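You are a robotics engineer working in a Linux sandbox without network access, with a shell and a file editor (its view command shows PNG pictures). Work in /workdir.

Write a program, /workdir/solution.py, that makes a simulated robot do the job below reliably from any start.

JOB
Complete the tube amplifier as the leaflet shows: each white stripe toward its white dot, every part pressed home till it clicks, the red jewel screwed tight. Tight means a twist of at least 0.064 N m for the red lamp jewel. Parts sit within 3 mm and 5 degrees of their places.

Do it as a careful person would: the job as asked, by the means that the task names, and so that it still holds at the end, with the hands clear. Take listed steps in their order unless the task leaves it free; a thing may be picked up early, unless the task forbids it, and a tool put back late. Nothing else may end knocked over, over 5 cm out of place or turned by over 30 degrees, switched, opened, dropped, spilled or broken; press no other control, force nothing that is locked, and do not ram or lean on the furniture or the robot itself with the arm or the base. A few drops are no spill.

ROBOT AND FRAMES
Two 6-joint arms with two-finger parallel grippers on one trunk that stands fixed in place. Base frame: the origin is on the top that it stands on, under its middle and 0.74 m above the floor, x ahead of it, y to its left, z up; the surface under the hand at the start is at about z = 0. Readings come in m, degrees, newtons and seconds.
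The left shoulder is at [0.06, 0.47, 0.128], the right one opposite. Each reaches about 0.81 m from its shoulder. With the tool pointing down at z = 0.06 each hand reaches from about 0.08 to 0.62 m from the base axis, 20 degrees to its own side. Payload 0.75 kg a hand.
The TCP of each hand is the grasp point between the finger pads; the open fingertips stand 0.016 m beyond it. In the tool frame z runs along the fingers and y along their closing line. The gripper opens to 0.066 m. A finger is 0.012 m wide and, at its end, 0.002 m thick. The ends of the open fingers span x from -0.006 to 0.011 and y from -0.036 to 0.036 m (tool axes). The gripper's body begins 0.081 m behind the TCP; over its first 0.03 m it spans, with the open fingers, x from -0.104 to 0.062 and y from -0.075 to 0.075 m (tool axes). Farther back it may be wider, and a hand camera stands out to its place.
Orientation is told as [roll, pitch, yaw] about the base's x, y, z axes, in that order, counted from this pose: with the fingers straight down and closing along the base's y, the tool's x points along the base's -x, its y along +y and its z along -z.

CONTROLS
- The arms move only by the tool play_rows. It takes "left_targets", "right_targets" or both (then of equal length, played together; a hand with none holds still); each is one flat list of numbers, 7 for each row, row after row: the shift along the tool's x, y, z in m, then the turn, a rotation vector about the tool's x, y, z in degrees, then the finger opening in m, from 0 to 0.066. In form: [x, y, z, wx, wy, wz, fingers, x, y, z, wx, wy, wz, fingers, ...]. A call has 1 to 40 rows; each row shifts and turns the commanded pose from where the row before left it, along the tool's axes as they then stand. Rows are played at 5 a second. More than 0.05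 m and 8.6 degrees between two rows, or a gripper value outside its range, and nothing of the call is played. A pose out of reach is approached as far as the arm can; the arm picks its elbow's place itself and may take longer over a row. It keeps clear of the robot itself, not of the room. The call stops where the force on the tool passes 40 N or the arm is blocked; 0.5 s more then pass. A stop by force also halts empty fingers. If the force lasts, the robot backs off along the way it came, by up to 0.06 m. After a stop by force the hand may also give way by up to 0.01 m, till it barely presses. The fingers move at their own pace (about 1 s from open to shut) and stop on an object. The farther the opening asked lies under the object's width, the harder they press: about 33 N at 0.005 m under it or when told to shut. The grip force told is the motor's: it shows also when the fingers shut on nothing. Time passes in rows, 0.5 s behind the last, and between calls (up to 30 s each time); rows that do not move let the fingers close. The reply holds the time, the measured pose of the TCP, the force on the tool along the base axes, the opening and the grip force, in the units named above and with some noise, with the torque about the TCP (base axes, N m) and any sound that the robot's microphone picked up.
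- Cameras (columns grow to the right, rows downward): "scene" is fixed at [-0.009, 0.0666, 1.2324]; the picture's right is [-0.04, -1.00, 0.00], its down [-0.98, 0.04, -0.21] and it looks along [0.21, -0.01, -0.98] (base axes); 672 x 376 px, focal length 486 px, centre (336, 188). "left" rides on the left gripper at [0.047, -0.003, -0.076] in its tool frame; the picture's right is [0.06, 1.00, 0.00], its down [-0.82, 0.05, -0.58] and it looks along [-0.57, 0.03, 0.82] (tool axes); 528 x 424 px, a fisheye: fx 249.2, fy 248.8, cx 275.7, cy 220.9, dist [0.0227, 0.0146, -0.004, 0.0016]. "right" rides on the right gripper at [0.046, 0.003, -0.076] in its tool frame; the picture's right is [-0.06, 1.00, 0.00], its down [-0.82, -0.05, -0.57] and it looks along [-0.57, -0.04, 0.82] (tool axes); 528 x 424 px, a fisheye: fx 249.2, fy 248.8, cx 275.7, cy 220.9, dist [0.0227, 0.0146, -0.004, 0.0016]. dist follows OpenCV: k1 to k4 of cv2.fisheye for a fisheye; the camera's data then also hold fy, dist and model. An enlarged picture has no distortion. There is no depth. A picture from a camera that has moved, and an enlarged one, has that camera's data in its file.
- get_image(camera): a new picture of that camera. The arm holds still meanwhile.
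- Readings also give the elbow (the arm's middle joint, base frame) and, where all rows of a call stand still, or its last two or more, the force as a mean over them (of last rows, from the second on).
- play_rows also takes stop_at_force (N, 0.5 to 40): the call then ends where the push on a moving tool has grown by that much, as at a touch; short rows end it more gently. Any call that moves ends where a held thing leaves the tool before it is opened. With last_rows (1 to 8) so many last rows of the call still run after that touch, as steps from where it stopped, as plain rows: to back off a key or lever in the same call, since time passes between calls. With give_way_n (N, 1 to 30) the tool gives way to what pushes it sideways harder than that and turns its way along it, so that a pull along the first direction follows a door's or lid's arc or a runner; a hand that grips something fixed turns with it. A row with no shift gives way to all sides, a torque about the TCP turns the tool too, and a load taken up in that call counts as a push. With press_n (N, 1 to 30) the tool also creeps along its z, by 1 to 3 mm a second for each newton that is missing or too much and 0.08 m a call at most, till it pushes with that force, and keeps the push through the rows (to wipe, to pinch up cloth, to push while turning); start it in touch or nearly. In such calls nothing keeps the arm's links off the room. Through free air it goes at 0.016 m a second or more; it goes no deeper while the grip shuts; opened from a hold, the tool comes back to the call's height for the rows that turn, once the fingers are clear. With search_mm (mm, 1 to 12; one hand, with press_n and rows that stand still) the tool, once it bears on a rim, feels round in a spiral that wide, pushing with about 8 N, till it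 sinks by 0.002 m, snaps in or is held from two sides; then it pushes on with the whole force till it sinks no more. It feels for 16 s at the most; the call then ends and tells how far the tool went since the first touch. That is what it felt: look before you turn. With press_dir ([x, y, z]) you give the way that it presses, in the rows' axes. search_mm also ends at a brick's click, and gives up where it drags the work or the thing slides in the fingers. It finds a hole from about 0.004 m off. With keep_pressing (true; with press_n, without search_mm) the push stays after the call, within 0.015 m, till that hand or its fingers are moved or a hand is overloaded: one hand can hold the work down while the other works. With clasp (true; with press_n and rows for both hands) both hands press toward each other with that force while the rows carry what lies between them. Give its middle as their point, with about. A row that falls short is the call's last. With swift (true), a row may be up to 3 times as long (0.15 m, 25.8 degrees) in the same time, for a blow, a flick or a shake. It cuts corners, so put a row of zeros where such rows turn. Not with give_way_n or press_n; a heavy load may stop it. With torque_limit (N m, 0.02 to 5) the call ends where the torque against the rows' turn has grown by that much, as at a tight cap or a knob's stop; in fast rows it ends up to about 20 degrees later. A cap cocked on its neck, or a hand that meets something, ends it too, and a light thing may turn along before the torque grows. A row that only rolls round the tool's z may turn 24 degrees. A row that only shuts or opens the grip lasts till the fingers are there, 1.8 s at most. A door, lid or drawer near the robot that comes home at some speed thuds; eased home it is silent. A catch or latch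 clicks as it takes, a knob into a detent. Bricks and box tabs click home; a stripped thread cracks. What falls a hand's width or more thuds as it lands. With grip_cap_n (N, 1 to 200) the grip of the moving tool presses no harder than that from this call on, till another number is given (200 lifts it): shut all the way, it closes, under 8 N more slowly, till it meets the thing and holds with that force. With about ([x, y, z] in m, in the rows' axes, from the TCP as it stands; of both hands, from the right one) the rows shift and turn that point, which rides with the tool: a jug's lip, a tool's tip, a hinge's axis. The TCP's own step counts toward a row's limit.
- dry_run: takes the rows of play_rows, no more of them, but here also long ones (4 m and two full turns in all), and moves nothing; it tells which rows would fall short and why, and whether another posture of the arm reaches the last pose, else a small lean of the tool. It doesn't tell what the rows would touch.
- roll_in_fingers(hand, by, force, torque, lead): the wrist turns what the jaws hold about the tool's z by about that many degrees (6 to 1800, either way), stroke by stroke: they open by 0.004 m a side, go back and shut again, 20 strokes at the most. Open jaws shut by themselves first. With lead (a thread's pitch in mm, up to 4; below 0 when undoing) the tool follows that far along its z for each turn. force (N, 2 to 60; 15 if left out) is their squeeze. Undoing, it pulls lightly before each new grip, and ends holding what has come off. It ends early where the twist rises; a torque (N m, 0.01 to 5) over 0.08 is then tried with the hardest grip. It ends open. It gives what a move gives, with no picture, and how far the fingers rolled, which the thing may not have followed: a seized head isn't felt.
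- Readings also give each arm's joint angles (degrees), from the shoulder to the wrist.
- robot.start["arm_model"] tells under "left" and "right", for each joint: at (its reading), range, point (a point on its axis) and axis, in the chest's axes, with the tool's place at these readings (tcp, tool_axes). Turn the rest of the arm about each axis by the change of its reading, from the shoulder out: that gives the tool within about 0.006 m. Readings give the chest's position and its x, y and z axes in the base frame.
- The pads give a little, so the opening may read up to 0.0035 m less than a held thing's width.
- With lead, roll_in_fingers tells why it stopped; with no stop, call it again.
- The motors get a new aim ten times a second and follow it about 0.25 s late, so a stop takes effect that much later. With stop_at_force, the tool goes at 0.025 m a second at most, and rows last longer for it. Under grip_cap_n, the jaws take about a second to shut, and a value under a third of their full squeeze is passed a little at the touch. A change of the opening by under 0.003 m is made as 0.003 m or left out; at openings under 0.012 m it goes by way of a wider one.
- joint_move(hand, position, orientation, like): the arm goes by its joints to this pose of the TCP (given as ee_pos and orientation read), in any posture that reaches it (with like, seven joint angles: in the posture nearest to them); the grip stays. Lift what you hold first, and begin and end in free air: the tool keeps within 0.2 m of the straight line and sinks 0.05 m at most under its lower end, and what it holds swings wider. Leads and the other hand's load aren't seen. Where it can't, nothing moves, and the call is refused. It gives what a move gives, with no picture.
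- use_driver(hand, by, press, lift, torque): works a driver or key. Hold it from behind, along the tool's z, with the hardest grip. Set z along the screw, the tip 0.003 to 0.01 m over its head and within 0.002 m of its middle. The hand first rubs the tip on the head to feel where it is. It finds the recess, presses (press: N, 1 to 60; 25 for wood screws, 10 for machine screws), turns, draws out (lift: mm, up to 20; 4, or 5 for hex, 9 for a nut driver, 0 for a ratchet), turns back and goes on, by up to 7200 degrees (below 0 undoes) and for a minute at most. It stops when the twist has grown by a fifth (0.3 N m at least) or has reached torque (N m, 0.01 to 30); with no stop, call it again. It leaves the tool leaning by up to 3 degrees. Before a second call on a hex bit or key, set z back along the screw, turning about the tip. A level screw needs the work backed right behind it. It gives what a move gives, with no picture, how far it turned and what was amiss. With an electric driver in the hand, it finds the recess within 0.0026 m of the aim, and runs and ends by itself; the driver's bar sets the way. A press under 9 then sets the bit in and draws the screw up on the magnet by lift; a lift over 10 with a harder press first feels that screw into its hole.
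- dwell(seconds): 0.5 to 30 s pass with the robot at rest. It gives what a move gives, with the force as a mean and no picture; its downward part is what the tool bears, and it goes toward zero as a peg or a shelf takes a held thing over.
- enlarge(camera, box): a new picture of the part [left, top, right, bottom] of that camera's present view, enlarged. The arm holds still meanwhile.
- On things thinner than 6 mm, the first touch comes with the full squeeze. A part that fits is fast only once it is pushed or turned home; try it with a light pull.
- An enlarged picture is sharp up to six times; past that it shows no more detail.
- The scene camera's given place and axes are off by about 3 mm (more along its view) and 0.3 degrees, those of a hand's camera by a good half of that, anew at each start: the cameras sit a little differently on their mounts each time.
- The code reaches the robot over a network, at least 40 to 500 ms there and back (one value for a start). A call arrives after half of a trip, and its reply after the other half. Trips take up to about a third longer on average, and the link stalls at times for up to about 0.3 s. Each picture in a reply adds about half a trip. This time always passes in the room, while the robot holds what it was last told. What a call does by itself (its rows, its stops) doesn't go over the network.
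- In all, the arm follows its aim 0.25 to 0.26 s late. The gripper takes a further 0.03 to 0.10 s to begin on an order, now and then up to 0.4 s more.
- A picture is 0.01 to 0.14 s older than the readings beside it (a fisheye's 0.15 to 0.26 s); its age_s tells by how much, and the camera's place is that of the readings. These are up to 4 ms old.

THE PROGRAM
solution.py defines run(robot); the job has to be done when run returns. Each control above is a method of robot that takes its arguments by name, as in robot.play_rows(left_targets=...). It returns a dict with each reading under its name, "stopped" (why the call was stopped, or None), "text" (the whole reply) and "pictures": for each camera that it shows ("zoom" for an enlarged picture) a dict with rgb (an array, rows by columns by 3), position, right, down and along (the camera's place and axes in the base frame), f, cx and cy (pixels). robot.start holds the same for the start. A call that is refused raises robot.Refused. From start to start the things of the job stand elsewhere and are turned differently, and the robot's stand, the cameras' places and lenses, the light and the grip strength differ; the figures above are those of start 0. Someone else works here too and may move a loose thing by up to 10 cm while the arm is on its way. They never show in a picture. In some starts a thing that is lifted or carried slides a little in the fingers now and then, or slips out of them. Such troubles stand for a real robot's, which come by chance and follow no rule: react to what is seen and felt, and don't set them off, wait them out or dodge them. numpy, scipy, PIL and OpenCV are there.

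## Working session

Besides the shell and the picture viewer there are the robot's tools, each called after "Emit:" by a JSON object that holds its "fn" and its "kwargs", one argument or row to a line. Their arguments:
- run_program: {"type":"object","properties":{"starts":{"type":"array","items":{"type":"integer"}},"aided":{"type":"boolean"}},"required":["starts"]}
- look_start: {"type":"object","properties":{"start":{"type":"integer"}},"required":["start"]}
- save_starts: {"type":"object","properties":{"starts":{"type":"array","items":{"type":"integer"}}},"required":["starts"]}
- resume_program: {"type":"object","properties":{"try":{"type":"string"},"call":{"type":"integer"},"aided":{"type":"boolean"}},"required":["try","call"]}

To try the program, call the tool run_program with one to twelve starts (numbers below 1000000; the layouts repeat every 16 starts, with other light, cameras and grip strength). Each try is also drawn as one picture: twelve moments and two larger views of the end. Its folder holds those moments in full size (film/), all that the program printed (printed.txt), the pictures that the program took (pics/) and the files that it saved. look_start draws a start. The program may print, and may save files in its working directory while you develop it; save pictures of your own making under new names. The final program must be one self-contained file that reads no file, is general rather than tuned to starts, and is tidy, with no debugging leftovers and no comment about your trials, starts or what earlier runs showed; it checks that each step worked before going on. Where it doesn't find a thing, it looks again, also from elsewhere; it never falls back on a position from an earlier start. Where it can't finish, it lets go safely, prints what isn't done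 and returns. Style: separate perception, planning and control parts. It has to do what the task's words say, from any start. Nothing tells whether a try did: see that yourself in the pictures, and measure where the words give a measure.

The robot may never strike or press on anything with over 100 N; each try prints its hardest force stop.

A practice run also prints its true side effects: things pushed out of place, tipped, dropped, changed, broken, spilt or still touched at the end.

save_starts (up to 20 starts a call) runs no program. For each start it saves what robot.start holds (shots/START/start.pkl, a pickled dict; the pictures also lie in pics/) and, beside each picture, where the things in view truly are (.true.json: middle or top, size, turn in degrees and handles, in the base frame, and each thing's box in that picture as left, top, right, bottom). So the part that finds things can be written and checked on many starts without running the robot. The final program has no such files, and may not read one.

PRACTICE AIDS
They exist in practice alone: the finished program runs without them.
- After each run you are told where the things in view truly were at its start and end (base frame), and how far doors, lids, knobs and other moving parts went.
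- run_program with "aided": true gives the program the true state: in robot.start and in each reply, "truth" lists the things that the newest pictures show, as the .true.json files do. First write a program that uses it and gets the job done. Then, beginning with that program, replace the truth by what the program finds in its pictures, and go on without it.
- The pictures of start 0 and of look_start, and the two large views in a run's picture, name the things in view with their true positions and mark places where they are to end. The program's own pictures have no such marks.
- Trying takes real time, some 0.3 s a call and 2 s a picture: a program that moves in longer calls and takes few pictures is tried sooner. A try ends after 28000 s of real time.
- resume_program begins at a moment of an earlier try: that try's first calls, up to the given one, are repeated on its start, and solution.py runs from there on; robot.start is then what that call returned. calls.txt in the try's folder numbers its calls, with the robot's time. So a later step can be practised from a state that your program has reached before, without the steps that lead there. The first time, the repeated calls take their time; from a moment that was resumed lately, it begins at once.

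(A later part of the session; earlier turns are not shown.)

```bash
cd /workdir; cat src/s0_head.py src/s1_geometry.py src/s2_job.py
```

```text
"""Assemble the tube amplifier with two arms.

The file has four parts: the description of the job, perception, planning and control.
Places are given in the chassis frame: its origin is on the table under the middle of the
chassis, x points from the knobs to the transformers, y to the left and z up. Lengths are
in metres, joint angles in degrees and all other angles in radians.
"""
from collections import Counter
from dataclasses import dataclass, field
from functools import cache, cached_property, lru_cache, partial

import cv2
import numpy as np
from scipy import ndimage
from scipy.optimize import least_squares
from scipy.sparse.csgraph import dijkstra
from scipy.spatial import ConvexHull
from scipy.spatial.transform import Rotation

cv2.setNumThreads(1)


class Failed(Exception):
    """A step did not work; the message tells why."""


# ======================================================================================
# Geometry. Poses are 4 x 4 matrices; most helpers also take whole stacks of them.
# ======================================================================================

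X_AXIS, Y_AXIS, UP = np.eye(3)
TOOL_DOWN = np.diag([-1.0, 1.0, -1.0])
MM = 0.001
rad = np.radians


def rot_about(axis, angle):
    i, j = (axis + 1) % 3, (axis + 2) % 3
    turn = np.zeros((*np.shape(angle), 3, 3))
    turn[..., axis, axis] = 1
    turn[..., i, i] = turn[..., j, j] = np.cos(angle)
    turn[..., j, i] = np.sin(angle)
    turn[..., i, j] = -turn[..., j, i]
    return turn


rot_x, rot_y, rot_z = (partial(rot_about, axis) for axis in range(3))


def rot(vector):
    return Rotation.from_rotvec(np.array(vector, float)).as_matrix()


def rot_vector(matrix):
    return Rotation.from_matrix(matrix).as_rotvec()


def turned(rotation, vector):
    return (rotation @ np.asarray(vector, float)[..., None])[..., 0]


def frame(rotation=np.eye(3), position=(0, 0, 0)):
    position = np.asarray(position, float)
    pose = np.zeros((*np.broadcast_shapes(rotation.shape[:-2], position.shape[:-1]), 4, 4))
    pose[..., :3, :3], pose[..., :3, 3], pose[..., 3, 3] = rotation, position, 1
    return pose


def place(pose):
    return pose[..., :3, 3]


def axes(pose):
    return pose[..., :3, :3]


def pointing(pose):
    return pose[..., :3, 2]


def inverse(pose):
    back = np.swapaxes(axes(pose), -1, -2)
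    return frame(back, -turned(back, place(pose)))


def transform(pose, points):
    """One point or a list of points, carried by one pose or by each of a stack."""
    points = np.asarray(points, float)
    if points.ndim == 1:
        return axes(pose) @ points + place(pose)
    return points @ np.swapaxes(axes(pose), -1, -2) + place(pose)[..., None, :]


def shifted(pose, shift):
    return frame(axes(pose), place(pose) + shift)


def backed_off(pose, distance):
    return shifted(pose, -distance * pointing(pose))


def nudged(pose, step, about):
    """The pose turned by step[:3] about a point and shifted by step[3:]."""
    turn = rot(step[:3])
    return frame(turn @ axes(pose), turn @ (place(pose) - about) + about + step[3:])


def length(vector):
    return np.linalg.norm(vector, axis=-1)


def dot(a, b):
    return np.sum(a * b, -1)


def unit(vector):
    return vector / (length(vector)[..., None] + 1e-12)


def wrap(angle):
    return (angle + np.pi) % (2 * np.pi) - np.pi


def angle_between(a, b):
    return np.arccos(np.clip(dot(unit(a), unit(b)), -1, 1))


def axes_from(z_axis, x_hint):
    """Right-handed axes with the given z and an x as near to the hint as can be."""
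    z = unit(np.asarray(z_axis, float))
    y = unit(np.cross(z, x_hint + np.array([1e-6, 2e-6, 3e-6])))
    return np.stack([np.cross(y, z), y, np.broadcast_to(z, y.shape)], -1)


def pose_gap(a, b):
    """Distance and angle between two poses."""
    cosine = (np.sum(axes(a) * axes(b), (-1, -2)) - 1) / 2
    return length(place(a) - place(b)), np.arccos(np.clip(cosine, -1, 1))


def straight_line(start, end, step, turn_step=rad(6)):
    """Poses from after the start up to the end, evenly spaced."""
    shift, turn = place(end) - place(start), rot_vector(axes(start).T @ axes(end))
    count = max(1, int(np.ceil(max(length(shift) / step, length(turn) / turn_step))))
    share = np.arange(1, count + 1)[:, None] / count
    return frame(axes(start) @ rot(turn * share), place(start) + shift * share)


def level_directions(angles):
    return np.stack([np.cos(angles), np.sin(angles), np.zeros(np.shape(angles))], -1)


def circle(centre, radius, count):
    """Points of a level circle with their outward normals."""
    normals = level_directions(np.arange(count) * 2 * np.pi / count)
    return np.asarray(centre) + radius * normals, normals


def grid(*values):
    """Every combination of the given values, one in each row."""
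    return np.stack(np.meshgrid(*values, indexing="ij"), -1).reshape(-1, len(values))


class Solid:
    """A convex body, given by its corners."""

    def __init__(self, corners, planes=None):
        self.corners = np.asarray(corners, float)
        self.planes = np.unique(ConvexHull(self.corners).equations.round(7), axis=0) if planes is None else planes
        self.low, self.high = self.corners.min(0), self.corners.max(0)

    @staticmethod
    def box(xs, ys, zs):
        return Solid(grid(xs, ys, zs))

    @staticmethod
    def turned_on_lathe(profile, at=(0, 0), sides=16):
        """The body round an upright axis with the given (height, radius) corners."""
        return Solid(np.concatenate([circle((*at, z), r, sides)[0] for z, r in profile]))

    @staticmethod
    def around(points):
        """A body with 26 faces that holds all the points."""
        normals = unit(np.delete(grid(*[(-1, 0, 1)] * 3), 13, 0))
        return Solid(points, np.c_[normals, -(points @ normals.T).max(0)])

    def moved(self, pose):
        normals = self.planes[:, :3] @ axes(pose).T
        return Solid(transform(pose, self.corners), np.c_[normals, self.planes[:, 3] - normals @ place(pose)])

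    def distance(self, points):
        """A lower bound of the points' distance; negative inside."""
        return (self.planes[:, :3] @ points.T + self.planes[:, 3:]).max(0)

    def hides(self, points, eye, margin=0.0):
        """Which points cannot be seen from the eye for this body, grown by the margin."""
        near = self.planes[:, :3] @ points.T + self.planes[:, 3:] - margin
        far = (self.planes[:, :3] @ eye + self.planes[:, 3] - margin)[:, None]
        crossing = near / np.where(near == far, 1e-12, near - far)
        enters = np.where(near > 0, np.where(far > 0, 2, crossing), 0).max(0)
        leaves = np.where((near <= 0) & (far > 0), crossing, 1).min(0)
        return enters < leaves


def hidden(solids, points, eye, margin=0.0):
    out = np.zeros(len(points), bool)
    for solid in solids:
        out |= solid.hides(points, eye, margin)
    return out


# ======================================================================================
# The job: the kit and its parts, measured on the things themselves
# ======================================================================================

BOARD_TOP, DECK = 0.009, 0.057
BOARD_AREA, DECK_AREA = np.array([[-0.152, -0.42], [0.128, 0.42]]), np.array([[-0.105, -0.18], [0.105, 0.18]])
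DECK_MIDDLE = np.array([0.0, 0.0, DECK])
CAPACITOR_SOCKETS = [(0.07, y) for y in (-0.011, -0.065)]
OCTAL_SOCKETS = [(-0.004, y) for y in (0.143, 0.077, 0.011, -0.055, -0.136)]
NOVAL_SOCKETS = [(-0.069, y) for y in (0.149, 0.095, 0.041)]
KNOB_SHAFTS = [(-0.066, y) for y in (-0.013, -0.059, -0.105)]
LAMP_POST = (-0.072, -0.157)
CAPACITOR_TOP, OCTAL_TOP, NOVAL_TOP = DECK + 0.012, DECK + 0.0127, DECK + 0.007
SHAFT_TOP, POST_TOP = DECK + 0.015, DECK + 0.0125
WHITE_DOTS = ([(-0.025, y) for _, y in OCTAL_SOCKETS] + [(-0.088, y) for _, y in NOVAL_SOCKETS]
              + [(-0.084, y) for _, y in KNOB_SHAFTS])


def transformer(right, left, top):
    return Solid(np.r_[grid((0.055, 0.085), (right, left), (DECK, top)),
                       grid((0.042, 0.098), (right + 0.003, left - 0.003), (DECK, top - 0.008))])


def stubs(places, radius, top):
    return [Solid.turned_on_lathe([(0, radius), (top, radius)], at, sides=12) for at in places]


CHASSIS = [Solid.box(*DECK_AREA.T, (0, DECK)), transformer(0.11, 0.172, 0.119),
           transformer(0.034, 0.096, 0.119), transformer(-0.172, -0.1, 0.129)]
FITTINGS = (stubs(CAPACITOR_SOCKETS + OCTAL_SOCKETS, 0.016, OCTAL_TOP) + stubs(NOVAL_SOCKETS, 0.0115, NOVAL_TOP)
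            + stubs(KNOB_SHAFTS, 0.003, SHAFT_TOP) + stubs([LAMP_POST], 0.005, POST_TOP))
BOARD = ([Solid.box(*BOARD_AREA.T, (-0.01, BOARD_TOP))]
         + stubs([(0.078, 0.246), (-0.012, 0.246), (-0.012, 0.316), (-0.012, 0.386), (-0.102, 0.386)], 0.02, 0.024)
         + stubs([(-0.102, 0.246), (-0.102, 0.316)], 0.016, 0.022)
         + stubs([(-0.117, y) for y in (-0.244, -0.314, -0.384)], 0.016, 0.018))


def within(area, points):
    return np.all((points[..., :2] > area[0]) & (points[..., :2] < area[1]), -1)


def ground_height(points):
    """The height of the table, the board or the deck under the points."""
    return np.where(within(DECK_AREA, points), DECK, within(BOARD_AREA, points) * BOARD_TOP)


class Kind:
    """A kind of part: a body round its z axis, with z = 0 at the end that goes in first.

    Sizes are given in millimetres as (height, radius) pairs. `opaque` and `glass` are lists of
    convex outlines; `rims` are the circles that show as edges; `tints` name the colours of some
    stretches of the surface; `stripe` runs along the side that faces the part's x axis. The
    fingers may hold it between the two heights `holds`, where it is `width` wide.
    """

    def __init__(self, name, opaque, glass=(), *, rims, tints, holds, width, stripe=None):
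        self.name, self.holds, self.width = name, np.array(holds) * MM, width * MM
        self.outlines = [np.array(o) * MM for o in (*opaque, *glass)]
        self.solids = [Solid.turned_on_lathe(o, sides=24) for o in self.outlines]
        self.opaque = self.solids[:len(opaque)]
        self.rims = np.array(rims) * MM
        self.tints = {tint: np.array(stretch) * MM for tint, stretch in tints.items()}
        self.stripe = None if stripe is None else np.array(stripe) * MM
        self.height, self.radius = np.concatenate(self.outlines).max(0)
        self.middle, self.short = UP * self.height / 2, self.height < 0.03


OCTAL_BASE, OCTAL_STRIPE = [[(0, 2.8), (1.2, 4), (13, 4)], [(13, 16), (35, 16)]], [(14, 16.2), (33, 16.2)]
CAPACITOR = Kind("blue capacitor", [[(0, 5.1), (1, 6), (11, 6)], [(11, 16), (67, 16)]],
                 rims=[(0, 5.1), (11, 16), (18, 16.2), (20, 16.2), (58, 16.2), (60, 16.2), (67, 16), (67.2, 13.3)],
                 tints={"blue": [(23, 16), (55, 16)]}, holds=(22, 54), width=32)
POWER_TUBE = Kind("black power tube", OCTAL_BASE, [[(35, 14.5), (85, 14.5), (89, 13), (91.3, 10), (93, 4)]],
                  rims=[(13, 16), (35, 16), (45, 13.2), (77.5, 13.2)],
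                  tints={"black": [(15, 16), (33, 16)]}, holds=(46, 74), width=29, stripe=OCTAL_STRIPE)
RECTIFIER = Kind("brown rectifier", OCTAL_BASE, [[(35, 17.5), (98, 17.5), (102.5, 15.6), (105.3, 12), (107, 5)]],
                 rims=[(13, 16), (35, 16), (47, 16), (88.5, 16)],
                 tints={"brown": [(15, 16), (33, 16)]}, holds=(50, 86), width=35, stripe=OCTAL_STRIPE)
SMALL_TUBE = Kind("small tube", [[(6.2, 10.3), (10.2, 10.3)]],
                  [[(10.2, 10.3), (50.5, 10.3), (53.5, 9), (55.3, 6.5), (56.5, 3)]],
                  rims=[(6.2, 10.2), (10.2, 10.2), (17.5, 8.8), (44, 8.8)],
                  tints={"dusky": [(20, 3), (42, 3)], "cream": [(7.2, 10.3), (9.2, 10.3)]},
                  holds=(18, 42), width=20.6, stripe=[(11, 10.6), (28, 10.6)])
SHIELD = Kind("tube shield", [[(0, 13.5), (59.8, 13.5)], [(59.8, 13), (62, 13)]],
              rims=[(0, 13.5), (0, 11.5), (59.9, 13.2), (62, 13), (62, 5.9)],
              tints={"grey": [(4, 13.5), (58, 13.5), (62, 13), (62, 7)]}, holds=(13, 50), width=27)
KNOB = Kind("pointer knob", [[(0, 12.9), (16, 12.9), (19.2, 12.4)]], rims=[(0, 12.9), (0, 3.5), (19.2, 12.4)],
            tints={"black": [(0, 6), (0, 12.9), (16, 12.9), (19.2, 12.4), (19.2, 4)]},
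            holds=(9.5, 9.5), width=25.8, stripe=[(19.4, 12), (19.4, 2)])
JEWEL = Kind("red jewel", [[(0, 10.2), (13, 10.2)], [(13, 8.5), (15.8, 8), (18.2, 6.6), (20.1, 4.6), (21.3, 2)]],
             rims=[(0, 10.2), (0, 6), (13, 10.2), (13, 8.5)], tints={"red": [(14, 8.5), (18.2, 6.6), (21.3, 2)]},
             holds=(8, 8), width=20.2)


@dataclass(eq=False)
class Seat:
    """Where a part is at home, and how far above that it first meets something."""
    kind: Kind
    pose: np.ndarray
    entry: float


def seats(kind, places, above_deck, entry):
    return [Seat(kind, frame(rot_z(np.pi), (x, y, DECK + above_deck * MM)), entry * MM) for x, y in places]


# In the leaflet's order. Every white dot lies on the -x side of its seat.
SEATS = (seats(CAPACITOR, CAPACITOR_SOCKETS, 1, 11) + seats(POWER_TUBE, OCTAL_SOCKETS[:4], -0.3, 13)
         + seats(RECTIFIER, OCTAL_SOCKETS[4:], -0.3, 13) + seats(SMALL_TUBE, NOVAL_SOCKETS, 0.8, 6.2)
         + seats(SHIELD, NOVAL_SOCKETS, 0.5, 57) + seats(KNOB, KNOB_SHAFTS, 2, 13) + seats(JEWEL, [LAMP_POST], 1, 11.5))
KIT = Counter(seat.kind for seat in SEATS)
```

```bash
cd /workdir; cat src/s3_kinematics.py src/s3b_body.py src/s7_arm.py
```

```text
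# ======================================================================================
# The arms: kinematics and calibration
# ======================================================================================

SIDES = {"left": -1.0, "right": 1.0}
UPPER_ARM = np.array([0.06, 0.0, 0.3])
FOREARM, HAND_LENGTH = 0.3, 0.2
JOINT_LOW = np.array([-120.0, -100, 22, -170, 12, -173])
JOINT_HIGH = np.array([150.0, 69, 176, 170, 124, 173])
PARKED = np.array([0.0, -19, 91, 0, 109, 0])
WIDE_OPEN = 0.066


class Kinematics:
    """One arm's nominal kinematics in the robot's base frame, and its errors.

    The errors are fitted to camera poses that were measured against the chassis. They are:
    six joint offsets, three joint compliances, the shift and the lean of the arm's foot in
    the chassis frame, and the shift and the turn of the camera on its mount.
    """

    SPREAD = np.r_[20.0, [2.5] * 5, 0.05, 0.15, 0.3, 0.3, 0.3, 0.003, [rad(0.4)] * 2,
                   [0.002] * 3, [rad(0.2)] * 3]

    def __init__(self, name, shoulder, mount, chassis_guess):
        self.side, self.shoulder, self.mount = SIDES[name], np.asarray(shoulder, float), mount
        self.prior = np.zeros(len(self.SPREAD))
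        self.prior[9:11] = -np.asarray(chassis_guess)
        self.sightings = []
        self._set_errors(self.prior.copy())

    def _set_errors(self, errors):
        self.errors = errors
        lean = rot([errors[12], errors[13], 0])
        self.foot = frame(lean, self.shoulder - lean @ self.shoulder + errors[9:12])
        self.mount_error = frame(rot(errors[17:20]), errors[14:17])
        self.true_shoulder = transform(self.foot, self.shoulder)

    def chain(self, joints):
        """The elbow's and the wrist's place and the tool's pose, by the nominal model."""
        q, s = np.moveaxis(rad(joints), -1, 0), self.side
        turn = rot_z(s * q[0]) @ rot_y(q[1])
        elbow = self.shoulder + turn @ UPPER_ARM
        turn = turn @ rot_y(q[2])
        wrist = elbow + FOREARM * turn[..., 2]
        turn = turn @ rot_z(s * q[3]) @ rot_y(q[4]) @ rot_z(s * q[5])
        return elbow, wrist, frame(turn, wrist + HAND_LENGTH * turn[..., 2])

    def forward(self, joints):
        return self.chain(joints)[2]

    def backward(self, pose):
        """Joint angles for a nominal tool pose, elbow up. Out of reach, the arm is stretched."""
        x, y, z = np.moveaxis(place(pose) - HAND_LENGTH * pointing(pose) - self.shoulder, -1, 0)
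        heading, out = np.arctan2(y, x), np.hypot(x, y)
        upper, crank = length(UPPER_ARM), np.arctan2(UPPER_ARM[0], UPPER_ARM[2])
        cosine = np.clip((out ** 2 + z ** 2 - upper ** 2 - FOREARM ** 2) / (2 * upper * FOREARM), -1, 1)
        bend = np.arccos(cosine)
        rise = np.arctan2(out, z) - np.arctan2(FOREARM * np.sin(bend), upper + FOREARM * cosine)
        rest = np.swapaxes(rot_z(heading) @ rot_y(rise + bend), -1, -2) @ axes(pose)
        return np.degrees(np.stack([self.side * heading, rise - crank, bend + crank,
                                    self.side * np.arctan2(rest[..., 1, 2], rest[..., 0, 2]),
                                    np.arccos(np.clip(rest[..., 2, 2], -1, 1)),
                                    self.side * np.arctan2(rest[..., 2, 1], -rest[..., 2, 0])], -1))

    @staticmethod
    def gravity_torques(joints):
        """What the arm's own weight puts on each joint, in N m."""
        _, lift, elbow, roll, pitch, _ = np.moveaxis(rad(joints), -1, 0)
        fore, hand = lift + elbow, 0.71
        on_pitch = hand * (np.sin(fore) * np.cos(roll) * np.cos(pitch) + np.cos(fore) * np.sin(pitch))
        on_roll = -hand * np.sin(fore) * np.sin(roll) * np.sin(pitch)
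        on_elbow = 5.6 * np.sin(fore) + hand * (np.sin(fore) * np.cos(pitch)
                                                + np.cos(fore) * np.cos(roll) * np.sin(pitch))
        on_lift = on_elbow + 29.4 * (UPPER_ARM[0] * np.cos(lift) + UPPER_ARM[2] * np.sin(lift))
        return np.stack([0 * lift, on_lift, on_elbow, on_roll, on_pitch, 0 * lift], -1)

    def joint_errors(self, joints):
        give = np.zeros(6)
        give[[1, 2, 4]] = self.errors[6:9]
        return self.errors[:6] + give * self.gravity_torques(joints)

    def true_chain(self, joints):
        """Like chain, but where the links truly are in the chassis frame."""
        elbow, wrist, tool = self.chain(joints + self.joint_errors(joints))
        return transform(self.foot, elbow), transform(self.foot, wrist), self.foot @ tool

    def true_pose(self, joints):
        return self.true_chain(joints)[2]

    def correction(self, joints):
        """What turns a pose that was read at these joint angles into the true one."""
        return self.true_pose(joints) @ inverse(self.forward(joints))

    def joints_for(self, pose):
        """The joint readings at which the tool truly has this pose."""
        true = self.backward(inverse(self.foot) @ pose)
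        return true - self.joint_errors(true - self.errors[:6])

    def room(self, joints):
        """How many degrees the nearest joint is from a limit or a singular posture."""
        worst = np.inf
        for angles in (joints, joints + self.errors[:6]):
            worst = np.minimum(worst, np.minimum(angles - JOINT_LOW, JOINT_HIGH - angles).min(-1))
        return worst

    def camera_pose(self, joints, read_pose):
        return self.correction(joints) @ read_pose @ self.mount_error

    def camera_in_tool(self):
        return self.mount @ self.mount_error

    def learn(self, joints, read_pose, seen_pose, weights):
        """Add one measured camera pose and fit the errors anew. Returns its misfit."""
        self.sightings.append((joints, read_pose, seen_pose, weights))

        def misfits(errors):
            self._set_errors(errors)
            gaps = []
            for q, read, seen, weight in self.sightings:
                gap = self.camera_pose(q, read) @ inverse(seen)
                gaps.append(weight @ np.r_[rot_vector(gap[:3, :3]), transform(gap, DECK_MIDDLE) - DECK_MIDDLE])
            return np.concatenate(gaps + [(errors - self.prior) / self.SPREAD])

        fit = least_squares(misfits, self.errors, x_scale=self.SPREAD, max_nfev=12, ftol=1e-4)
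        return np.linalg.norm(misfits(fit.x)[:-len(self.SPREAD)][-6:])


# ======================================================================================
# The arms: their shape
# ======================================================================================

PAD = np.array([0.003, 0.0, 0.0])
FINGER_TIP, UPPER_ARM_RADIUS, FOREARM_RADIUS = 0.016, 0.06, 0.04
# Cuts through a finger: z in the tool frame, least and greatest x, thickness.
FINGER_CUTS = np.array([[16, -3, 9, 2], [-20, -12, 14, 14], [-60, -27, 27, 26], [-81, -30, 30, 28]]) * MM
# Boxes of the hand in the tool frame: rail, camera, motor and wrist.
HAND_BOXES = np.array([[(-36, 36), (-75, 75), (-125, -81)], [(30, 63), (-16, 16), (-105, -70)],
                       [(-125, -35), (-28, 28), (-160, -82)], [(-40, 40), (-40, 40), (-240, -125)]]) * MM


@cache
def hand_solids(opening):
    """The two fingers and the boxes of the hand, in the tool frame."""
    fingers = [Solid([(x, side * (opening / 2 + out), z) for z, low, high, thickness in FINGER_CUTS
                      for x in (low, high) for out in (0, thickness)]) for side in (1, -1)]
    return fingers + [Solid.box(*box) for box in HAND_BOXES]


def box_balls(box, radius):
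    """Balls along the edges and over the faces of a box, as rows of centre and radius."""
    lines = [np.linspace(low + radius, high - radius, int((high - low) / (2.2 * radius)) + 1) for low, high in box]
    centres = grid(*lines)
    outer = np.any((centres == centres.min(0)) | (centres == centres.max(0)), 1)
    return np.c_[centres[outer], np.full(outer.sum(), 1.2 * radius)]


@cache
def hand_balls(opening):
    """Balls that fill the hand, in the tool frame."""
    balls = [box_balls(box, radius) for box, radius in zip(HAND_BOXES, (0.011, 0.011, 0.014, 0.02))]
    for z in np.array([15, 10, 4, -3, -11, -20, -30, -42, -56, -70]) * MM:
        low, high, thickness = (np.interp(-z, -FINGER_CUTS[:, 0], FINGER_CUTS[:, k]) for k in (1, 2, 3))
        radius = thickness / 2
        balls += [[(x, side * (opening / 2 + radius), z, radius) for side in (1, -1)
                   for x in np.linspace(low + radius, high - radius, 3)]]
    return np.concatenate(balls)


def part_balls(kind, pose):
    """Balls that fill a part at the given pose."""
    heights = np.linspace(0.4 * kind.radius, kind.height - 0.4 * kind.radius, int(kind.height / 0.012) + 1)
    return np.c_[transform(pose, heights[:, None] * UP), np.full(len(heights), kind.radius)]


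def rod(start, end, radius):
    body = Solid.turned_on_lathe([(-radius / 2, radius), (length(end - start) + radius / 2, radius)], sides=8)
    return body.moved(frame(axes_from(end - start, X_AXIS), start))


def arm_solids(kin, joints, opening):
    elbow, wrist, tool = kin.true_chain(joints)
    return ([solid.moved(tool) for solid in hand_solids(opening)]
            + [rod(kin.true_shoulder, elbow, UPPER_ARM_RADIUS), rod(elbow, wrist, FOREARM_RADIUS)])


def stand_solids(kins):
    """The arms' feet and the post between them."""
    feet = [Solid.turned_on_lathe(profile, kin.true_shoulder[:2], sides=12) for kin in kins
            for profile in ([(0, 0.113), (0.022, 0.113)], [(0, 0.075), (0.17, 0.075)])]
    middle = np.mean([kin.true_shoulder[:2] for kin in kins], 0) - [kins[0].shoulder[0], 0]
    return feet + [Solid.turned_on_lathe(profile, middle, sides=12)
                   for profile in ([(0, 0.06), (0.13, 0.05)], [(0, 0.04), (1.0, 0.04)])]


def gap_to_solids(centres, radii, solids, enough=0.03):
    """For each stack of balls: its least distance from the solids, counted up to `enough`."""
    points, radii = centres.reshape(-1, 3), np.broadcast_to(radii, centres.shape[:-1]).ravel()
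    order = np.argsort(points[:, 2] - radii)
    points, radii, gaps = points[order], radii[order], np.full(len(points), enough)
    low, high = points.T - (radii + enough), points.T + (radii + enough)
    lowest, highest = low.min(1), high.max(1)
    for solid in solids:
        if np.all(solid.low < highest) and np.all(solid.high > lowest):
            count = np.searchsorted(low[2], solid.high[2])
            near = np.flatnonzero((high[1, :count] > solid.low[1]) & (low[1, :count] < solid.high[1])
                                  & (high[0, :count] > solid.low[0]) & (low[0, :count] < solid.high[0])
                                  & (high[2, :count] > solid.low[2]))
            gaps[near] = np.minimum(gaps[near], solid.distance(points[near]) - radii[near])
    gaps[order] = gaps.copy()
    return gaps.reshape(centres.shape[:-1]).min(-1)


def gap_to_link(centres, radii, start, end, radius):
    along, offsets = (end - start)[:, None], centres - start[:, None]
    nearest = np.clip(dot(offsets, along) / dot(along, along), 0, 1)[..., None] * along
    return (length(offsets - nearest) - radii - radius).min(-1)


def arm_gaps(kin, joints, balls, solids):
    """For each row of joint angles: how near the arm, with these balls as its hand, comes to the
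    solids or to itself."""
    elbow, wrist, tool = kin.true_chain(joints)
    shoulder = np.broadcast_to(kin.true_shoulder, elbow.shape)
    hand, outer = transform(tool, balls[:, :3]), (balls[:, 2] > -0.15) & (balls[:, 3] > 0.008)
    links = [shoulder + (elbow - shoulder) * share for share in (0.7, 1.0)]
    links += [elbow + (wrist - elbow) * share for share in (0.2, 0.4, 0.6, 0.8)]
    radii = np.r_[balls[:, 3], [UPPER_ARM_RADIUS] * 2, [FOREARM_RADIUS] * 4]
    return np.min([gap_to_solids(np.concatenate([hand, np.stack(links, 1)], 1), radii, solids),
                   gap_to_link(hand[:, outer], balls[outer, 3], elbow, links[-1], FOREARM_RADIUS - 0.01),
                   gap_to_link(hand[:, outer], balls[outer, 3], shoulder, elbow, UPPER_ARM_RADIUS - 0.01)], 0)


# ======================================================================================
# Control: one arm
# ======================================================================================

SAG_PER_NM = np.array([0, 0.105, 0.1, 0.7, 0.5, 0])
FRICTION_LAG = np.array([0.27, 0.65, 0.45, 0.25, 0.3, 0.35])
CHASSIS_GUESS = (0.35, 0.03)


class Arm:
    """Moves one arm to true poses in spite of its sag, friction and joint errors."""

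    def __init__(self, robot, name):
        self.robot, self.name, self.reading = robot, name, robot.start
        shoulder = np.add(robot.start["arm_model"][name]["point"][1], robot.start["chest position"])
        mount = inverse(self.read_pose()) @ picture_pose(robot.start["pictures"][name])
        self.kin = Kinematics(name, shoulder, mount, CHASSIS_GUESS)
        self.command = self.kin.forward(self.joints() - self.sag(self.joints()))
        self.opening = WIDE_OPEN
        self.lens = View(robot.start["pictures"][name], np.eye(4))

    def value(self, key):
        return self.reading[f"{self.name}_{key}"]

    def read_pose(self):
        turn = Rotation.from_euler("xyz", self.value("orientation"), degrees=True).as_matrix()
        return frame(turn @ TOOL_DOWN, self.value("ee_pos"))

    def joints(self):
        return np.delete(self.value("joint angles"), 2)

    def pose(self):
        return self.kin.correction(self.joints()) @ self.read_pose()

    def sag(self, joints):
        return SAG_PER_NM * self.kin.gravity_torques(joints)

    def play(self, commands, **options):
        """Play commanded poses as rows. Returns why the robot stopped, or None."""
        for first in range(0, len(commands), 40):
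            rows = []
            for command in commands[first:first + 40]:
                step = inverse(self.command) @ command
                rows += [*step[:3, 3], *np.degrees(rot_vector(step[:3, :3])), self.opening]
                self.command = command
            self.reading = self.robot.play_rows(**{self.name + "_targets": [float(v) for v in rows]}, **options)
            if self.reading["stopped"]:
                self.command = self.kin.forward(self.joints() - self.sag(self.joints()))
                return self.reading["stopped"]
        return None

    def commands_through(self, waypoints, step=0.045):
        """Commanded poses that lead through commanded joint angles, linear in the joints."""
        here, commands = self.kin.backward(self.command), []
        for goal in waypoints:
            count = 1
            while True:
                poses = [self.kin.forward(here + (goal - here) * i / count) for i in range(count + 1)]
                gaps = np.array([pose_gap(a, b) for a, b in zip(poses, poses[1:])])
                excess = max(gaps[:, 0].max() / step, gaps[:, 1].max() / rad(8.3),
                             np.abs(goal - here).max() / count / 20)
                if excess <= 1:
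                    break
                count = max(count + 1, int(count * excess))
            commands += poses[1:]
            here = goal
        return commands

    def follow(self, waypoints, step=0.045, **options):
        """Go through joint readings, leading each joint by its sag and friction."""
        aims, before = [], self.joints()
        for joints in waypoints:
            aims.append(joints - self.sag(joints) + FRICTION_LAG * np.clip((joints - before) / 0.2, -1, 1))
            before = joints
        return self.play(self.commands_through(aims, step), **options)

    def anchor(self):
        """Make the commanded pose known exactly again."""
        joints = self.joints() - self.sag(self.joints())
        command = self.kin.forward(joints)
        angles = Rotation.from_matrix(command[:3, :3] @ TOOL_DOWN).as_euler("xyz", degrees=True)
        self.reading = self.robot.joint_move(hand=self.name, position=command[:3, 3].tolist(),
                                             orientation=angles.tolist(), like=np.insert(joints, 2, 0).tolist())
        self.command = command

    def picture(self, box=None):
        if box is None:
            picture = self.robot.get_image(camera=self.name)["pictures"][self.name]
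        else:
            picture = self.robot.enlarge(camera=self.name, box=[int(v) for v in box])["pictures"]["zoom"]
        return View(picture, self.kin.camera_pose(self.joints(), picture_pose(picture)))

    def close_up(self, points, margin=4):
        """An enlarged picture that takes in the given points."""
        pixels = self.lens.project(points, self.pose() @ self.kin.camera_in_tool())
        half = np.clip(np.ptp(pixels, axis=0).max() / 2 + margin, 40, 150)
        middle = np.clip((pixels.min(0) + pixels.max(0)) / 2, half, self.lens.size - half)
        return self.picture([*(middle - half), *(middle + half)])
```

```bash
cd /workdir; cat src/s4_view.py src/s5_parts.py
```

```text
# ======================================================================================
# Perception: pictures
# ======================================================================================

EDGE_NOISE = 0.6


def sample(image, pixels):
    """The image's values at an array of sub-pixel places."""
    flat = pixels.reshape(-1, 2).astype(np.float32)
    width = min(len(flat), 4096)
    grid = np.concatenate([flat, np.zeros((-len(flat) % width, 2), np.float32)]).reshape(-1, width, 2)
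    values = cv2.remap(image, grid, None, cv2.INTER_LINEAR, borderMode=cv2.BORDER_REPLICATE)
    return values.reshape(-1, *image.shape[2:])[:len(flat)].reshape(*pixels.shape[:-1], *image.shape[2:])


def picture_pose(picture):
    u, _, vt = np.linalg.svd(np.stack([picture["right"], picture["down"], picture["along"]], 1))
    return frame(u @ vt, picture["position"])


class View:
    """A picture with its lens and the camera's pose in the chassis frame."""

    def __init__(self, picture, pose):
        self.rgb = np.ascontiguousarray(picture["rgb"])
        self.focal = np.array([picture["f"], picture.get("fy", picture["f"])], float)
        self.centre = np.array([picture["cx"], picture["cy"]]) - 0.5
        self.fisheye = picture["dist"] if picture.get("model") == "fisheye" else None
        self.pose, self.read_pose = pose, picture_pose(picture)
        self.size = np.array(self.rgb.shape[1::-1])
        self.blinds = list(CHASSIS)

    @property
    def eye(self):
        return self.pose[:3, 3]

    def gray(self):
        return cv2.cvtColor(self.rgb, cv2.COLOR_RGB2GRAY).astype(np.float32)

    @cached_property
    def edges(self):
        """Sharp edges as bytes: strength times cosine and sine of twice their direction."""
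        tone = np.sqrt(self.rgb.astype(np.float32) + 8)
        tone = cv2.GaussianBlur(tone, (0, 0), 0.8) - cv2.GaussianBlur(tone, (0, 0), 4)
        dx, dy = cv2.Sobel(tone, -1, 1, 0), cv2.Sobel(tone, -1, 0, 1)
        xx, yy, xy = (cv2.transform(product, np.ones((1, 3))) for product in (dx * dx, dy * dy, dx * dy))
        scale = 2.5 * cv2.GaussianBlur(xx + yy, (0, 0), 2.5) + EDGE_NOISE
        return (np.clip(np.dstack([yy - xx, -2 * xy]) / scale[..., None], -1, 1) * 127 + 128).astype(np.uint8)

    def edge_strength(self, pixels, directions):
        """How well an edge with the given direction in the picture shows, from -1 to 1."""
        (x, y), found = np.moveaxis(unit(directions), -1, 0), (sample(self.edges, pixels) - 128.0) / 127
        return found[..., 0] * (x * x - y * y) + found[..., 1] * 2 * x * y

    def _bent(self, angle):
        k, square = self.fisheye, angle * angle
        return 1 + square * (k[0] + square * (k[1] + square * (k[2] + square * k[3])))

    def project(self, points, pose=None):
        pose = self.pose if pose is None else pose
        local = (np.asarray(points) - pose[:3, 3]) @ pose[:3, :3]
        if self.fisheye is None:
            return local[..., :2] / np.maximum(local[..., 2:], 1e-4) * self.focal + self.centre
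        out = np.hypot(local[..., :1], local[..., 1:2]) + 1e-12
        angle = np.arctan2(out, local[..., 2:])
        return local[..., :2] * (angle * self._bent(angle) / out) * self.focal + self.centre

    def rays(self, pixels):
        flat = (np.asarray(pixels, float) - self.centre) / self.focal
        if self.fisheye is None:
            local = np.concatenate([flat, np.ones_like(flat[..., :1])], -1)
        else:
            angle = out = np.linalg.norm(flat, axis=-1, keepdims=True) + 1e-12
            for _ in range(8):
                angle = out / self._bent(angle)
            local = np.concatenate([flat * np.sin(angle) / out, np.cos(angle)], -1)
        return unit(local @ self.pose[:3, :3].T)

    def on_level(self, pixels, height):
        rays = self.rays(pixels)
        return self.eye + rays * (height - self.eye[2]) / np.minimum(rays[..., 2:], -1e-3)

    def shows(self, pixels, margin=3):
        return np.all((pixels > margin) & (pixels < self.size - 1 - margin), -1)

    def edge_normals(self, points, tangents, outward):
        """Where edge points fall in the picture, and the edges' outward normals there."""
        pixels = self.project(points)
        along = self.project(points + 1e-4 * tangents) - pixels
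        normals = unit(np.stack([along[:, 1], -along[:, 0]], 1))
        facing = np.sum(normals * (self.project(points + 1e-4 * outward) - pixels), 1, keepdims=True)
        return pixels, normals * np.where(facing < 0, -1, 1)


def peak_offsets(strength, offsets, reach):
    """For each row of strengths: the refined offset and the height of its best peak."""
    best = np.clip(np.argmax(strength * np.exp(-0.5 * (offsets / reach) ** 2), 1), 2, len(offsets) - 3)
    rows = np.arange(len(best))
    before, top, after = (strength[rows, best + k] for k in (-2, 0, 2))
    shift = 0.5 * (before - after) / np.minimum(before - 2 * top + after, -1e-3)
    return offsets[best] + np.clip(shift, -1, 1) * (offsets[2] - offsets[0]), top


# ======================================================================================
# Perception: the chassis
# ======================================================================================

def chassis_marks():
    """Edge points on the chassis with normals that point from bright to dark."""
    rings = [((*p, OCTAL_TOP), 0.0155, 24, 1) for p in OCTAL_SOCKETS]
    rings += [((*p, NOVAL_TOP), 0.011, 20, 1) for p in NOVAL_SOCKETS]
    rings += [((*p, NOVAL_TOP), 0.0065, 14, -1) for p in NOVAL_SOCKETS]
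    rings += [((*p, DECK), 0.002, 8, 1) for p in WHITE_DOTS]
    drawn = [(*circle(centre, radius, count), sign) for centre, radius, count, sign in rings]
    return np.concatenate([p for p, _, _ in drawn]), np.concatenate([n * sign for _, n, sign in drawn])


MARKS, MARK_NORMALS = chassis_marks()
MARK_TANGENTS = np.cross(MARK_NORMALS, UP)


def search_chassis(view, reach, turns):
    """Camera poses at which the chassis marks match the picture roughly, the best first."""
    blurred = cv2.GaussianBlur(np.log(view.gray() + 10), (0, 0), 2.0)
    slope = np.stack([cv2.Sobel(blurred, -1, 1, 0), cv2.Sobel(blurred, -1, 0, 1)], -1)
    slope /= np.linalg.norm(slope, axis=-1, keepdims=True) + 0.15
    xs, ys = (np.arange(-r, r + 1e-6, 0.004) for r in reach)
    shifts = np.stack([*np.meshgrid(xs, ys), np.zeros((len(ys), len(xs)))], -1).reshape(-1, 3)
    found = []
    for turn in turns:
        pose = nudged(view.pose, np.r_[0, 0, turn, 0, 0, 0], view.eye)
        scores = []
        for chunk in np.array_split(shifts, len(shifts) // 1500 + 1):
            points = MARKS[::3] + chunk[:, None]
            pixels = view.project(points, pose)
            normals = unit(view.project(points + 1e-4 * MARK_NORMALS[::3], pose) - pixels)
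            scores.append(np.sum(-np.sum(sample(slope, pixels) * normals, -1) * view.shows(pixels), 1))
        scores = np.concatenate(scores)
        for _ in range(2):
            best = np.argmax(scores)
            found.append((scores[best], shifted(pose, -shifts[best])))
            scores[np.linalg.norm(shifts - shifts[best], axis=1) < 0.02] = -np.inf
    return [pose for _, pose in sorted(found, key=lambda item: -item[0])]


def fit_chassis(view, pose, reaches=(6, 4, 2.5, 1.5)):
    """Refine a camera pose on the marks. Returns it, its weights and the count of marks met."""
    gray, seen = view.gray(), View.__new__(View)
    seen.__dict__.update(view.__dict__, pose=pose)
    spread = np.r_[[0.05] * 3, [0.01] * 3]
    for reach in reaches:
        pixels, normals = seen.edge_normals(MARKS, MARK_TANGENTS, MARK_NORMALS)
        offsets = np.arange(-reach - 1, reach + 1.01, 0.5)
        profile = sample(gray, pixels[:, None] + normals[:, None] * offsets[:, None])
        gaps, strength = peak_offsets(profile[:, :-4] - profile[:, 4:], offsets[2:-2], reach)
        usable = seen.shows(pixels) & (strength > 12)
        slopes = np.stack([np.sum((seen.project(MARKS, nudged(seen.pose, 1e-5 * e, DECK_MIDDLE)) - pixels)
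                                  * normals, 1) * 1e5 for e in np.eye(6)], 1)
        step = np.zeros(6)
        for scale in (reach, reach / 2, reach / 4, reach / 4):
            weight = usable / (1 + ((slopes @ step - gaps) / scale) ** 2)
            information = slopes.T @ (slopes * weight[:, None]) + np.diag(spread ** -2.0)
            step = np.linalg.solve(information, slopes.T @ (weight * gaps))
        seen.pose = nudged(seen.pose, step, DECK_MIDDLE)
    met = int(np.sum(usable & (np.abs(slopes @ step - gaps) < 0.4)))
    floor = np.diag(np.r_[[rad(0.04)] * 3, [0.00012] * 3] ** 2)
    weights = np.linalg.cholesky(np.linalg.inv(0.25 * np.linalg.inv(information) + floor)).T
    return seen.pose, weights, met


# ======================================================================================
# Perception: the pose of one part
# ======================================================================================

def spread_along(line, spacing):
    """Evenly spaced points on a line of (height, radius) pairs, with its direction there."""
    points, directions = [], []
    for a, b in zip(line, line[1:]):
        count = max(1, round(length(b - a) / spacing))
        points.append(a + (b - a) * (np.arange(count)[:, None] + 0.5) / count)
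        directions.append(np.tile(unit(b - a), (count, 1)))
    return np.concatenate(points), np.concatenate(directions)


@cache
def edge_samples(kind, spacing):
    outline = [np.concatenate(x) for x in zip(*(spread_along(o, spacing) for o in kind.outlines))]
    rims = [circle(UP * z, r, round(2 * np.pi * r / spacing / 1.3)) for z, r in kind.rims]
    points, normals = (np.concatenate(x) for x in zip(*rims))
    return *outline, points, np.cross(UP, normals)


def part_edges(kind, pose, eye, spacing=2 * MM):
    """Points on the part's edges that show from the eye, with the edges' directions."""
    outline, slope, rim_points, rim_directions = edge_samples(kind, spacing)
    eye = transform(inverse(pose), eye)
    (z, r), (dz, dr) = outline.T, slope.T
    cosine = (r + dr / dz * (eye[2] - z)) / (np.hypot(eye[0], eye[1]) + 1e-9)
    grazed = np.abs(cosine) < 0.97
    z, r, dz, dr, swing = z[grazed], r[grazed], dz[grazed], dr[grazed], np.arccos(cosine[grazed])
    points, directions = [rim_points], [rim_directions]
    for side in (1, -1):
        out = level_directions(np.arctan2(eye[1], eye[0]) + side * swing)
        points.append(out * r[:, None] + UP * z[:, None])
        directions.append(unit(np.cross(out * dz[:, None] - UP * dr[:, None], points[-1] - eye)))
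    points, directions = np.concatenate(points), np.concatenate(directions)
    shown = ~hidden(kind.opaque, points, eye, -0.05 * MM)
    shown &= np.abs(dot(directions, unit(points - eye))) < 0.9
    return transform(pose, points[shown]), directions[shown] @ axes(pose).T


def edge_profiles(kind, pose, views, offsets):
    """For the part's edge points in all views: their place, their normal, the picture's edge
    strength at offsets along that normal, and the size of a pixel there."""
    found = []
    for view in views:
        points, directions = part_edges(kind, pose, view.eye)
        pixels = view.project(points)
        shown = view.shows(pixels) & ~hidden(view.blinds, points, view.eye, 0.5 * MM)
        points, directions, pixels = points[shown], directions[shown], pixels[shown]
        normals = unit(np.cross(directions, points - view.eye))
        across = (view.project(points + 1e-4 * normals) - pixels) * 1e4
        along = view.project(points + 1e-4 * directions) - pixels
        if len(points):
            strength = view.edge_strength(pixels[:, None] + across[:, None] * offsets[:, None], along[:, None])
            found.append((points, normals, strength, 1 / length(across)))
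    return [np.concatenate(x) for x in zip(*found)] if found else None


def fit_part(kind, pose, views, reach=4 * MM, doubt=None):
    """Move a part's pose till its edges lie on those of the pictures. The roll is kept.

    `doubt` is the covariance of the given pose: turn about the part's middle, then shift.
    """
    hold = np.linalg.inv(np.diag([0.3] * 3 + [0.01] * 3) ** 2 if doubt is None else doubt)
    moved = np.zeros(6)
    for width in np.geomspace(reach / 2, 0.25 * MM, 5):
        offsets = np.linspace(-2.5, 2.5, 41) * max(width, 0.5 * MM)
        profiles = edge_profiles(kind, pose, views, offsets)
        if profiles is None:
            break
        points, normals, strength, pixel = profiles
        middle, axis = transform(pose, kind.middle), pointing(pose)
        slopes = np.c_[np.cross(points - middle, normals), normals]
        slopes[:, :3] -= np.outer(slopes[:, :3] @ axis, axis)
        strength, step = np.maximum(strength, 0) ** 2, np.zeros(6)
        spread = np.hypot(width, pixel)
        for _ in range(6):
            near = np.exp(-0.5 * ((offsets - (slopes @ step)[:, None]) / spread[:, None]) ** 2)
            votes = strength * near
            total = votes.sum(1)
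            weight = total / (total + 0.02 * near.sum(1) + 1e-9) / (4 * spread) ** 2
            gaps = votes @ offsets / (total + 1e-9)
            step = np.linalg.solve(slopes.T @ (slopes * weight[:, None]) + hold,
                                   slopes.T @ (weight * gaps) - hold @ moved)
        step[:3] -= axis * (step[:3] @ axis)
        pose, moved = nudged(pose, step, middle), moved + step
    return pose


def edge_score(kind, pose, views):
    """The share of the part's edges that the pictures bear out."""
    profiles = edge_profiles(kind, pose, views, np.linspace(-0.6, 0.6, 9) * MM)
    return 0.0 if profiles is None else profiles[2].max(1).sum() / (len(profiles[2]) + 25)


# For each tint, the ranges of red over green, of blue over green and of its brightness against the ground.
TINTS = {"blue": [(0.1, 1.05), (1.2, 9), (0.1, 9)], "red": [(2.7, 99), (0.1, 9), (0.1, 9)],
         "black": [(0.85, 1.7), (0.45, 1.15), (0.01, 0.55)], "brown": [(1.5, 2.6), (0.1, 0.9), (0.3, 0.8)],
         "cream": [(0.9, 1.25), (0.75, 1.1), (1.0, 9)], "dusky": [(0.9, 1.27), (0.77, 1.1), (0.3, 0.88)],
         "grey": [(0.9, 1.25), (0.75, 1.1), (0.6, 1.8)]}


def surface_colour(kind, pose, stretch, view):
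    """The median colour of a stretch of the part's surface, or None if it hardly shows."""
    eye = transform(inverse(pose), view.eye)
    z, r = spread_along(stretch, 2 * MM)[0].T
    out = level_directions(np.arctan2(eye[1], eye[0]) + np.linspace(-0.6, 0.6, 7))
    points = (out[:, None] * (r[:, None] + 0.1 * MM) + UP * (z[:, None] + 0.1 * MM)).reshape(-1, 3)
    points = transform(pose, points[~hidden(kind.opaque, points, eye, -0.1 * MM)])
    pixels = view.project(points[~hidden(view.blinds, points, view.eye)])
    pixels = pixels[view.shows(pixels)]
    return np.median(sample(view.rgb, pixels), 0) + 1 if len(pixels) > 3 else None


def tint_score(kind, pose, views, rough=False):
    """How well the colours at this pose suit the kind, from 0.3 to 1. For a rough pose, only the
    kind's first tint counts."""
    around, misfit = circle(transform(pose, kind.middle), kind.height / 2 + 0.015, 32)[0], 0.0
    grounds = [np.median(sample(view.rgb, view.project(around)).mean(1)) + 1 for view in views]
    for tint, stretch in list(kind.tints.items())[:1 if rough else None]:
        colours = [surface_colour(kind, pose, stretch, view) for view in views]
        shades = [[c[0] / c[1], c[2] / c[1], c.mean() / ground] for c, ground in zip(colours, grounds) if c is not None]
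        shade = np.median(shades, 0) if shades else None
        misfit += np.sum(np.log(shade / np.clip(shade, *np.transpose(TINTS[tint]))) ** 2) if shades else 0.025
    return 0.3 + 0.7 * np.exp(-misfit / 0.2 ** 2)


def end_for_end(kind, pose):
    return pose @ frame(TOOL_DOWN, UP * kind.height)


def slid_into_place(kind, pose, views, reach):
    """The pose slid along the part's axis to where the edges across it match best."""
    offsets = np.arange(-reach, reach + 1e-6, 0.4 * MM)
    profiles = edge_profiles(kind, pose, views, offsets)
    if profiles is None:
        return pose
    _, normals, strength, _ = profiles
    columns = np.round((np.outer(normals @ pointing(pose), offsets) + reach) / (0.4 * MM)).astype(int)
    votes = np.take_along_axis(np.maximum(strength, 0), np.minimum(columns, len(offsets) - 1), 1).sum(0)
    return shifted(pose, pointing(pose) * offsets[np.argmax(np.convolve(votes, np.ones(3), "same"))])


def best_fit(kind, poses, views, reach):
    """The best of the fits from several first guesses, as (score, pose)."""
    fits = [fit_part(kind, pose, views, reach) for pose in poses]
    slid = [slid_into_place(kind, pose, views, 2 * reach) for pose in fits]
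    fits += [fit_part(kind, b, views, 2 * MM) for a, b in zip(fits, slid) if pose_gap(a, b)[0] > 1 * MM]
    return max(((edge_score(kind, p, views) * tint_score(kind, p, views), p) for p in fits), key=lambda fit: fit[0])


ROLLS = rad(np.arange(0, 360, 1.5))


def line_contrast(kind, pose, line, view):
    """For every roll: how much a narrow line on the part outshines its sides, and how well it shows."""
    (z, r), (dz, dr) = (x.T for x in spread_along(line, length(line[1] - line[0]) / 7))
    out = level_directions(ROLLS[:, None, None] + np.array([-2.4, -0.8, 0, 0.8, 2.4]) * MM / r[:, None])
    points = transform(pose, (out * r[:, None, None] + UP * z[:, None, None]).reshape(-1, 3)).reshape(out.shape)
    pixels, middles = view.project(points), points[:, :, 2]
    tone = np.log(sample(view.rgb, pixels).mean(-1) + 20)
    contrast = tone[..., 1:4].mean(-1) - 0.7 * tone[..., ::4].max(-1) - 0.3 * tone[..., ::4].min(-1)
    normals = (out[:, :, 2] * dz[:, None] - UP * dr[:, None]) @ axes(pose).T
    weights = np.clip(dot(normals, unit(view.eye - middles)) - 0.15, 0, 0.5) * view.shows(pixels[:, :, 2])
    weights *= ~hidden(view.blinds, middles.reshape(-1, 3), view.eye).reshape(weights.shape)
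    return (contrast * weights).sum(1) / (weights.sum(1) + 0.05), 2 * weights.mean(1)


def stripe_evidence(kind, pose, views):
    """For every roll: how much speaks for the white stripe being there, and how well it showed."""
    total, seen = np.zeros(len(ROLLS)), np.zeros(len(ROLLS))
    for view in views:
        contrast, weight = line_contrast(kind, pose, kind.stripe, view)
        if kind is SMALL_TUBE:
            # A glint on the glass runs on beyond the stripe's end.
            glint = line_contrast(kind, pose, kind.stripe + [19 * MM, 0], view)[0]
            contrast -= np.maximum(glint, 0)
        total, seen = total + contrast * weight, seen + weight
    return total / (seen + 0.15), seen


def rolled_to_stripe(kind, pose, views):
    """The pose rolled so that its x axis faces the stripe, and how clearly the stripe showed."""
    evidence, _ = stripe_evidence(kind, pose, views)
    best = np.argmax(evidence)
    near = np.arange(best - 6, best + 7)
    peak = np.maximum(evidence[near % len(ROLLS)] - 0.4 * evidence[best], 1e-9)
    return pose @ frame(rot_z(peak @ near / peak.sum() * ROLLS[1])), evidence[best]
```

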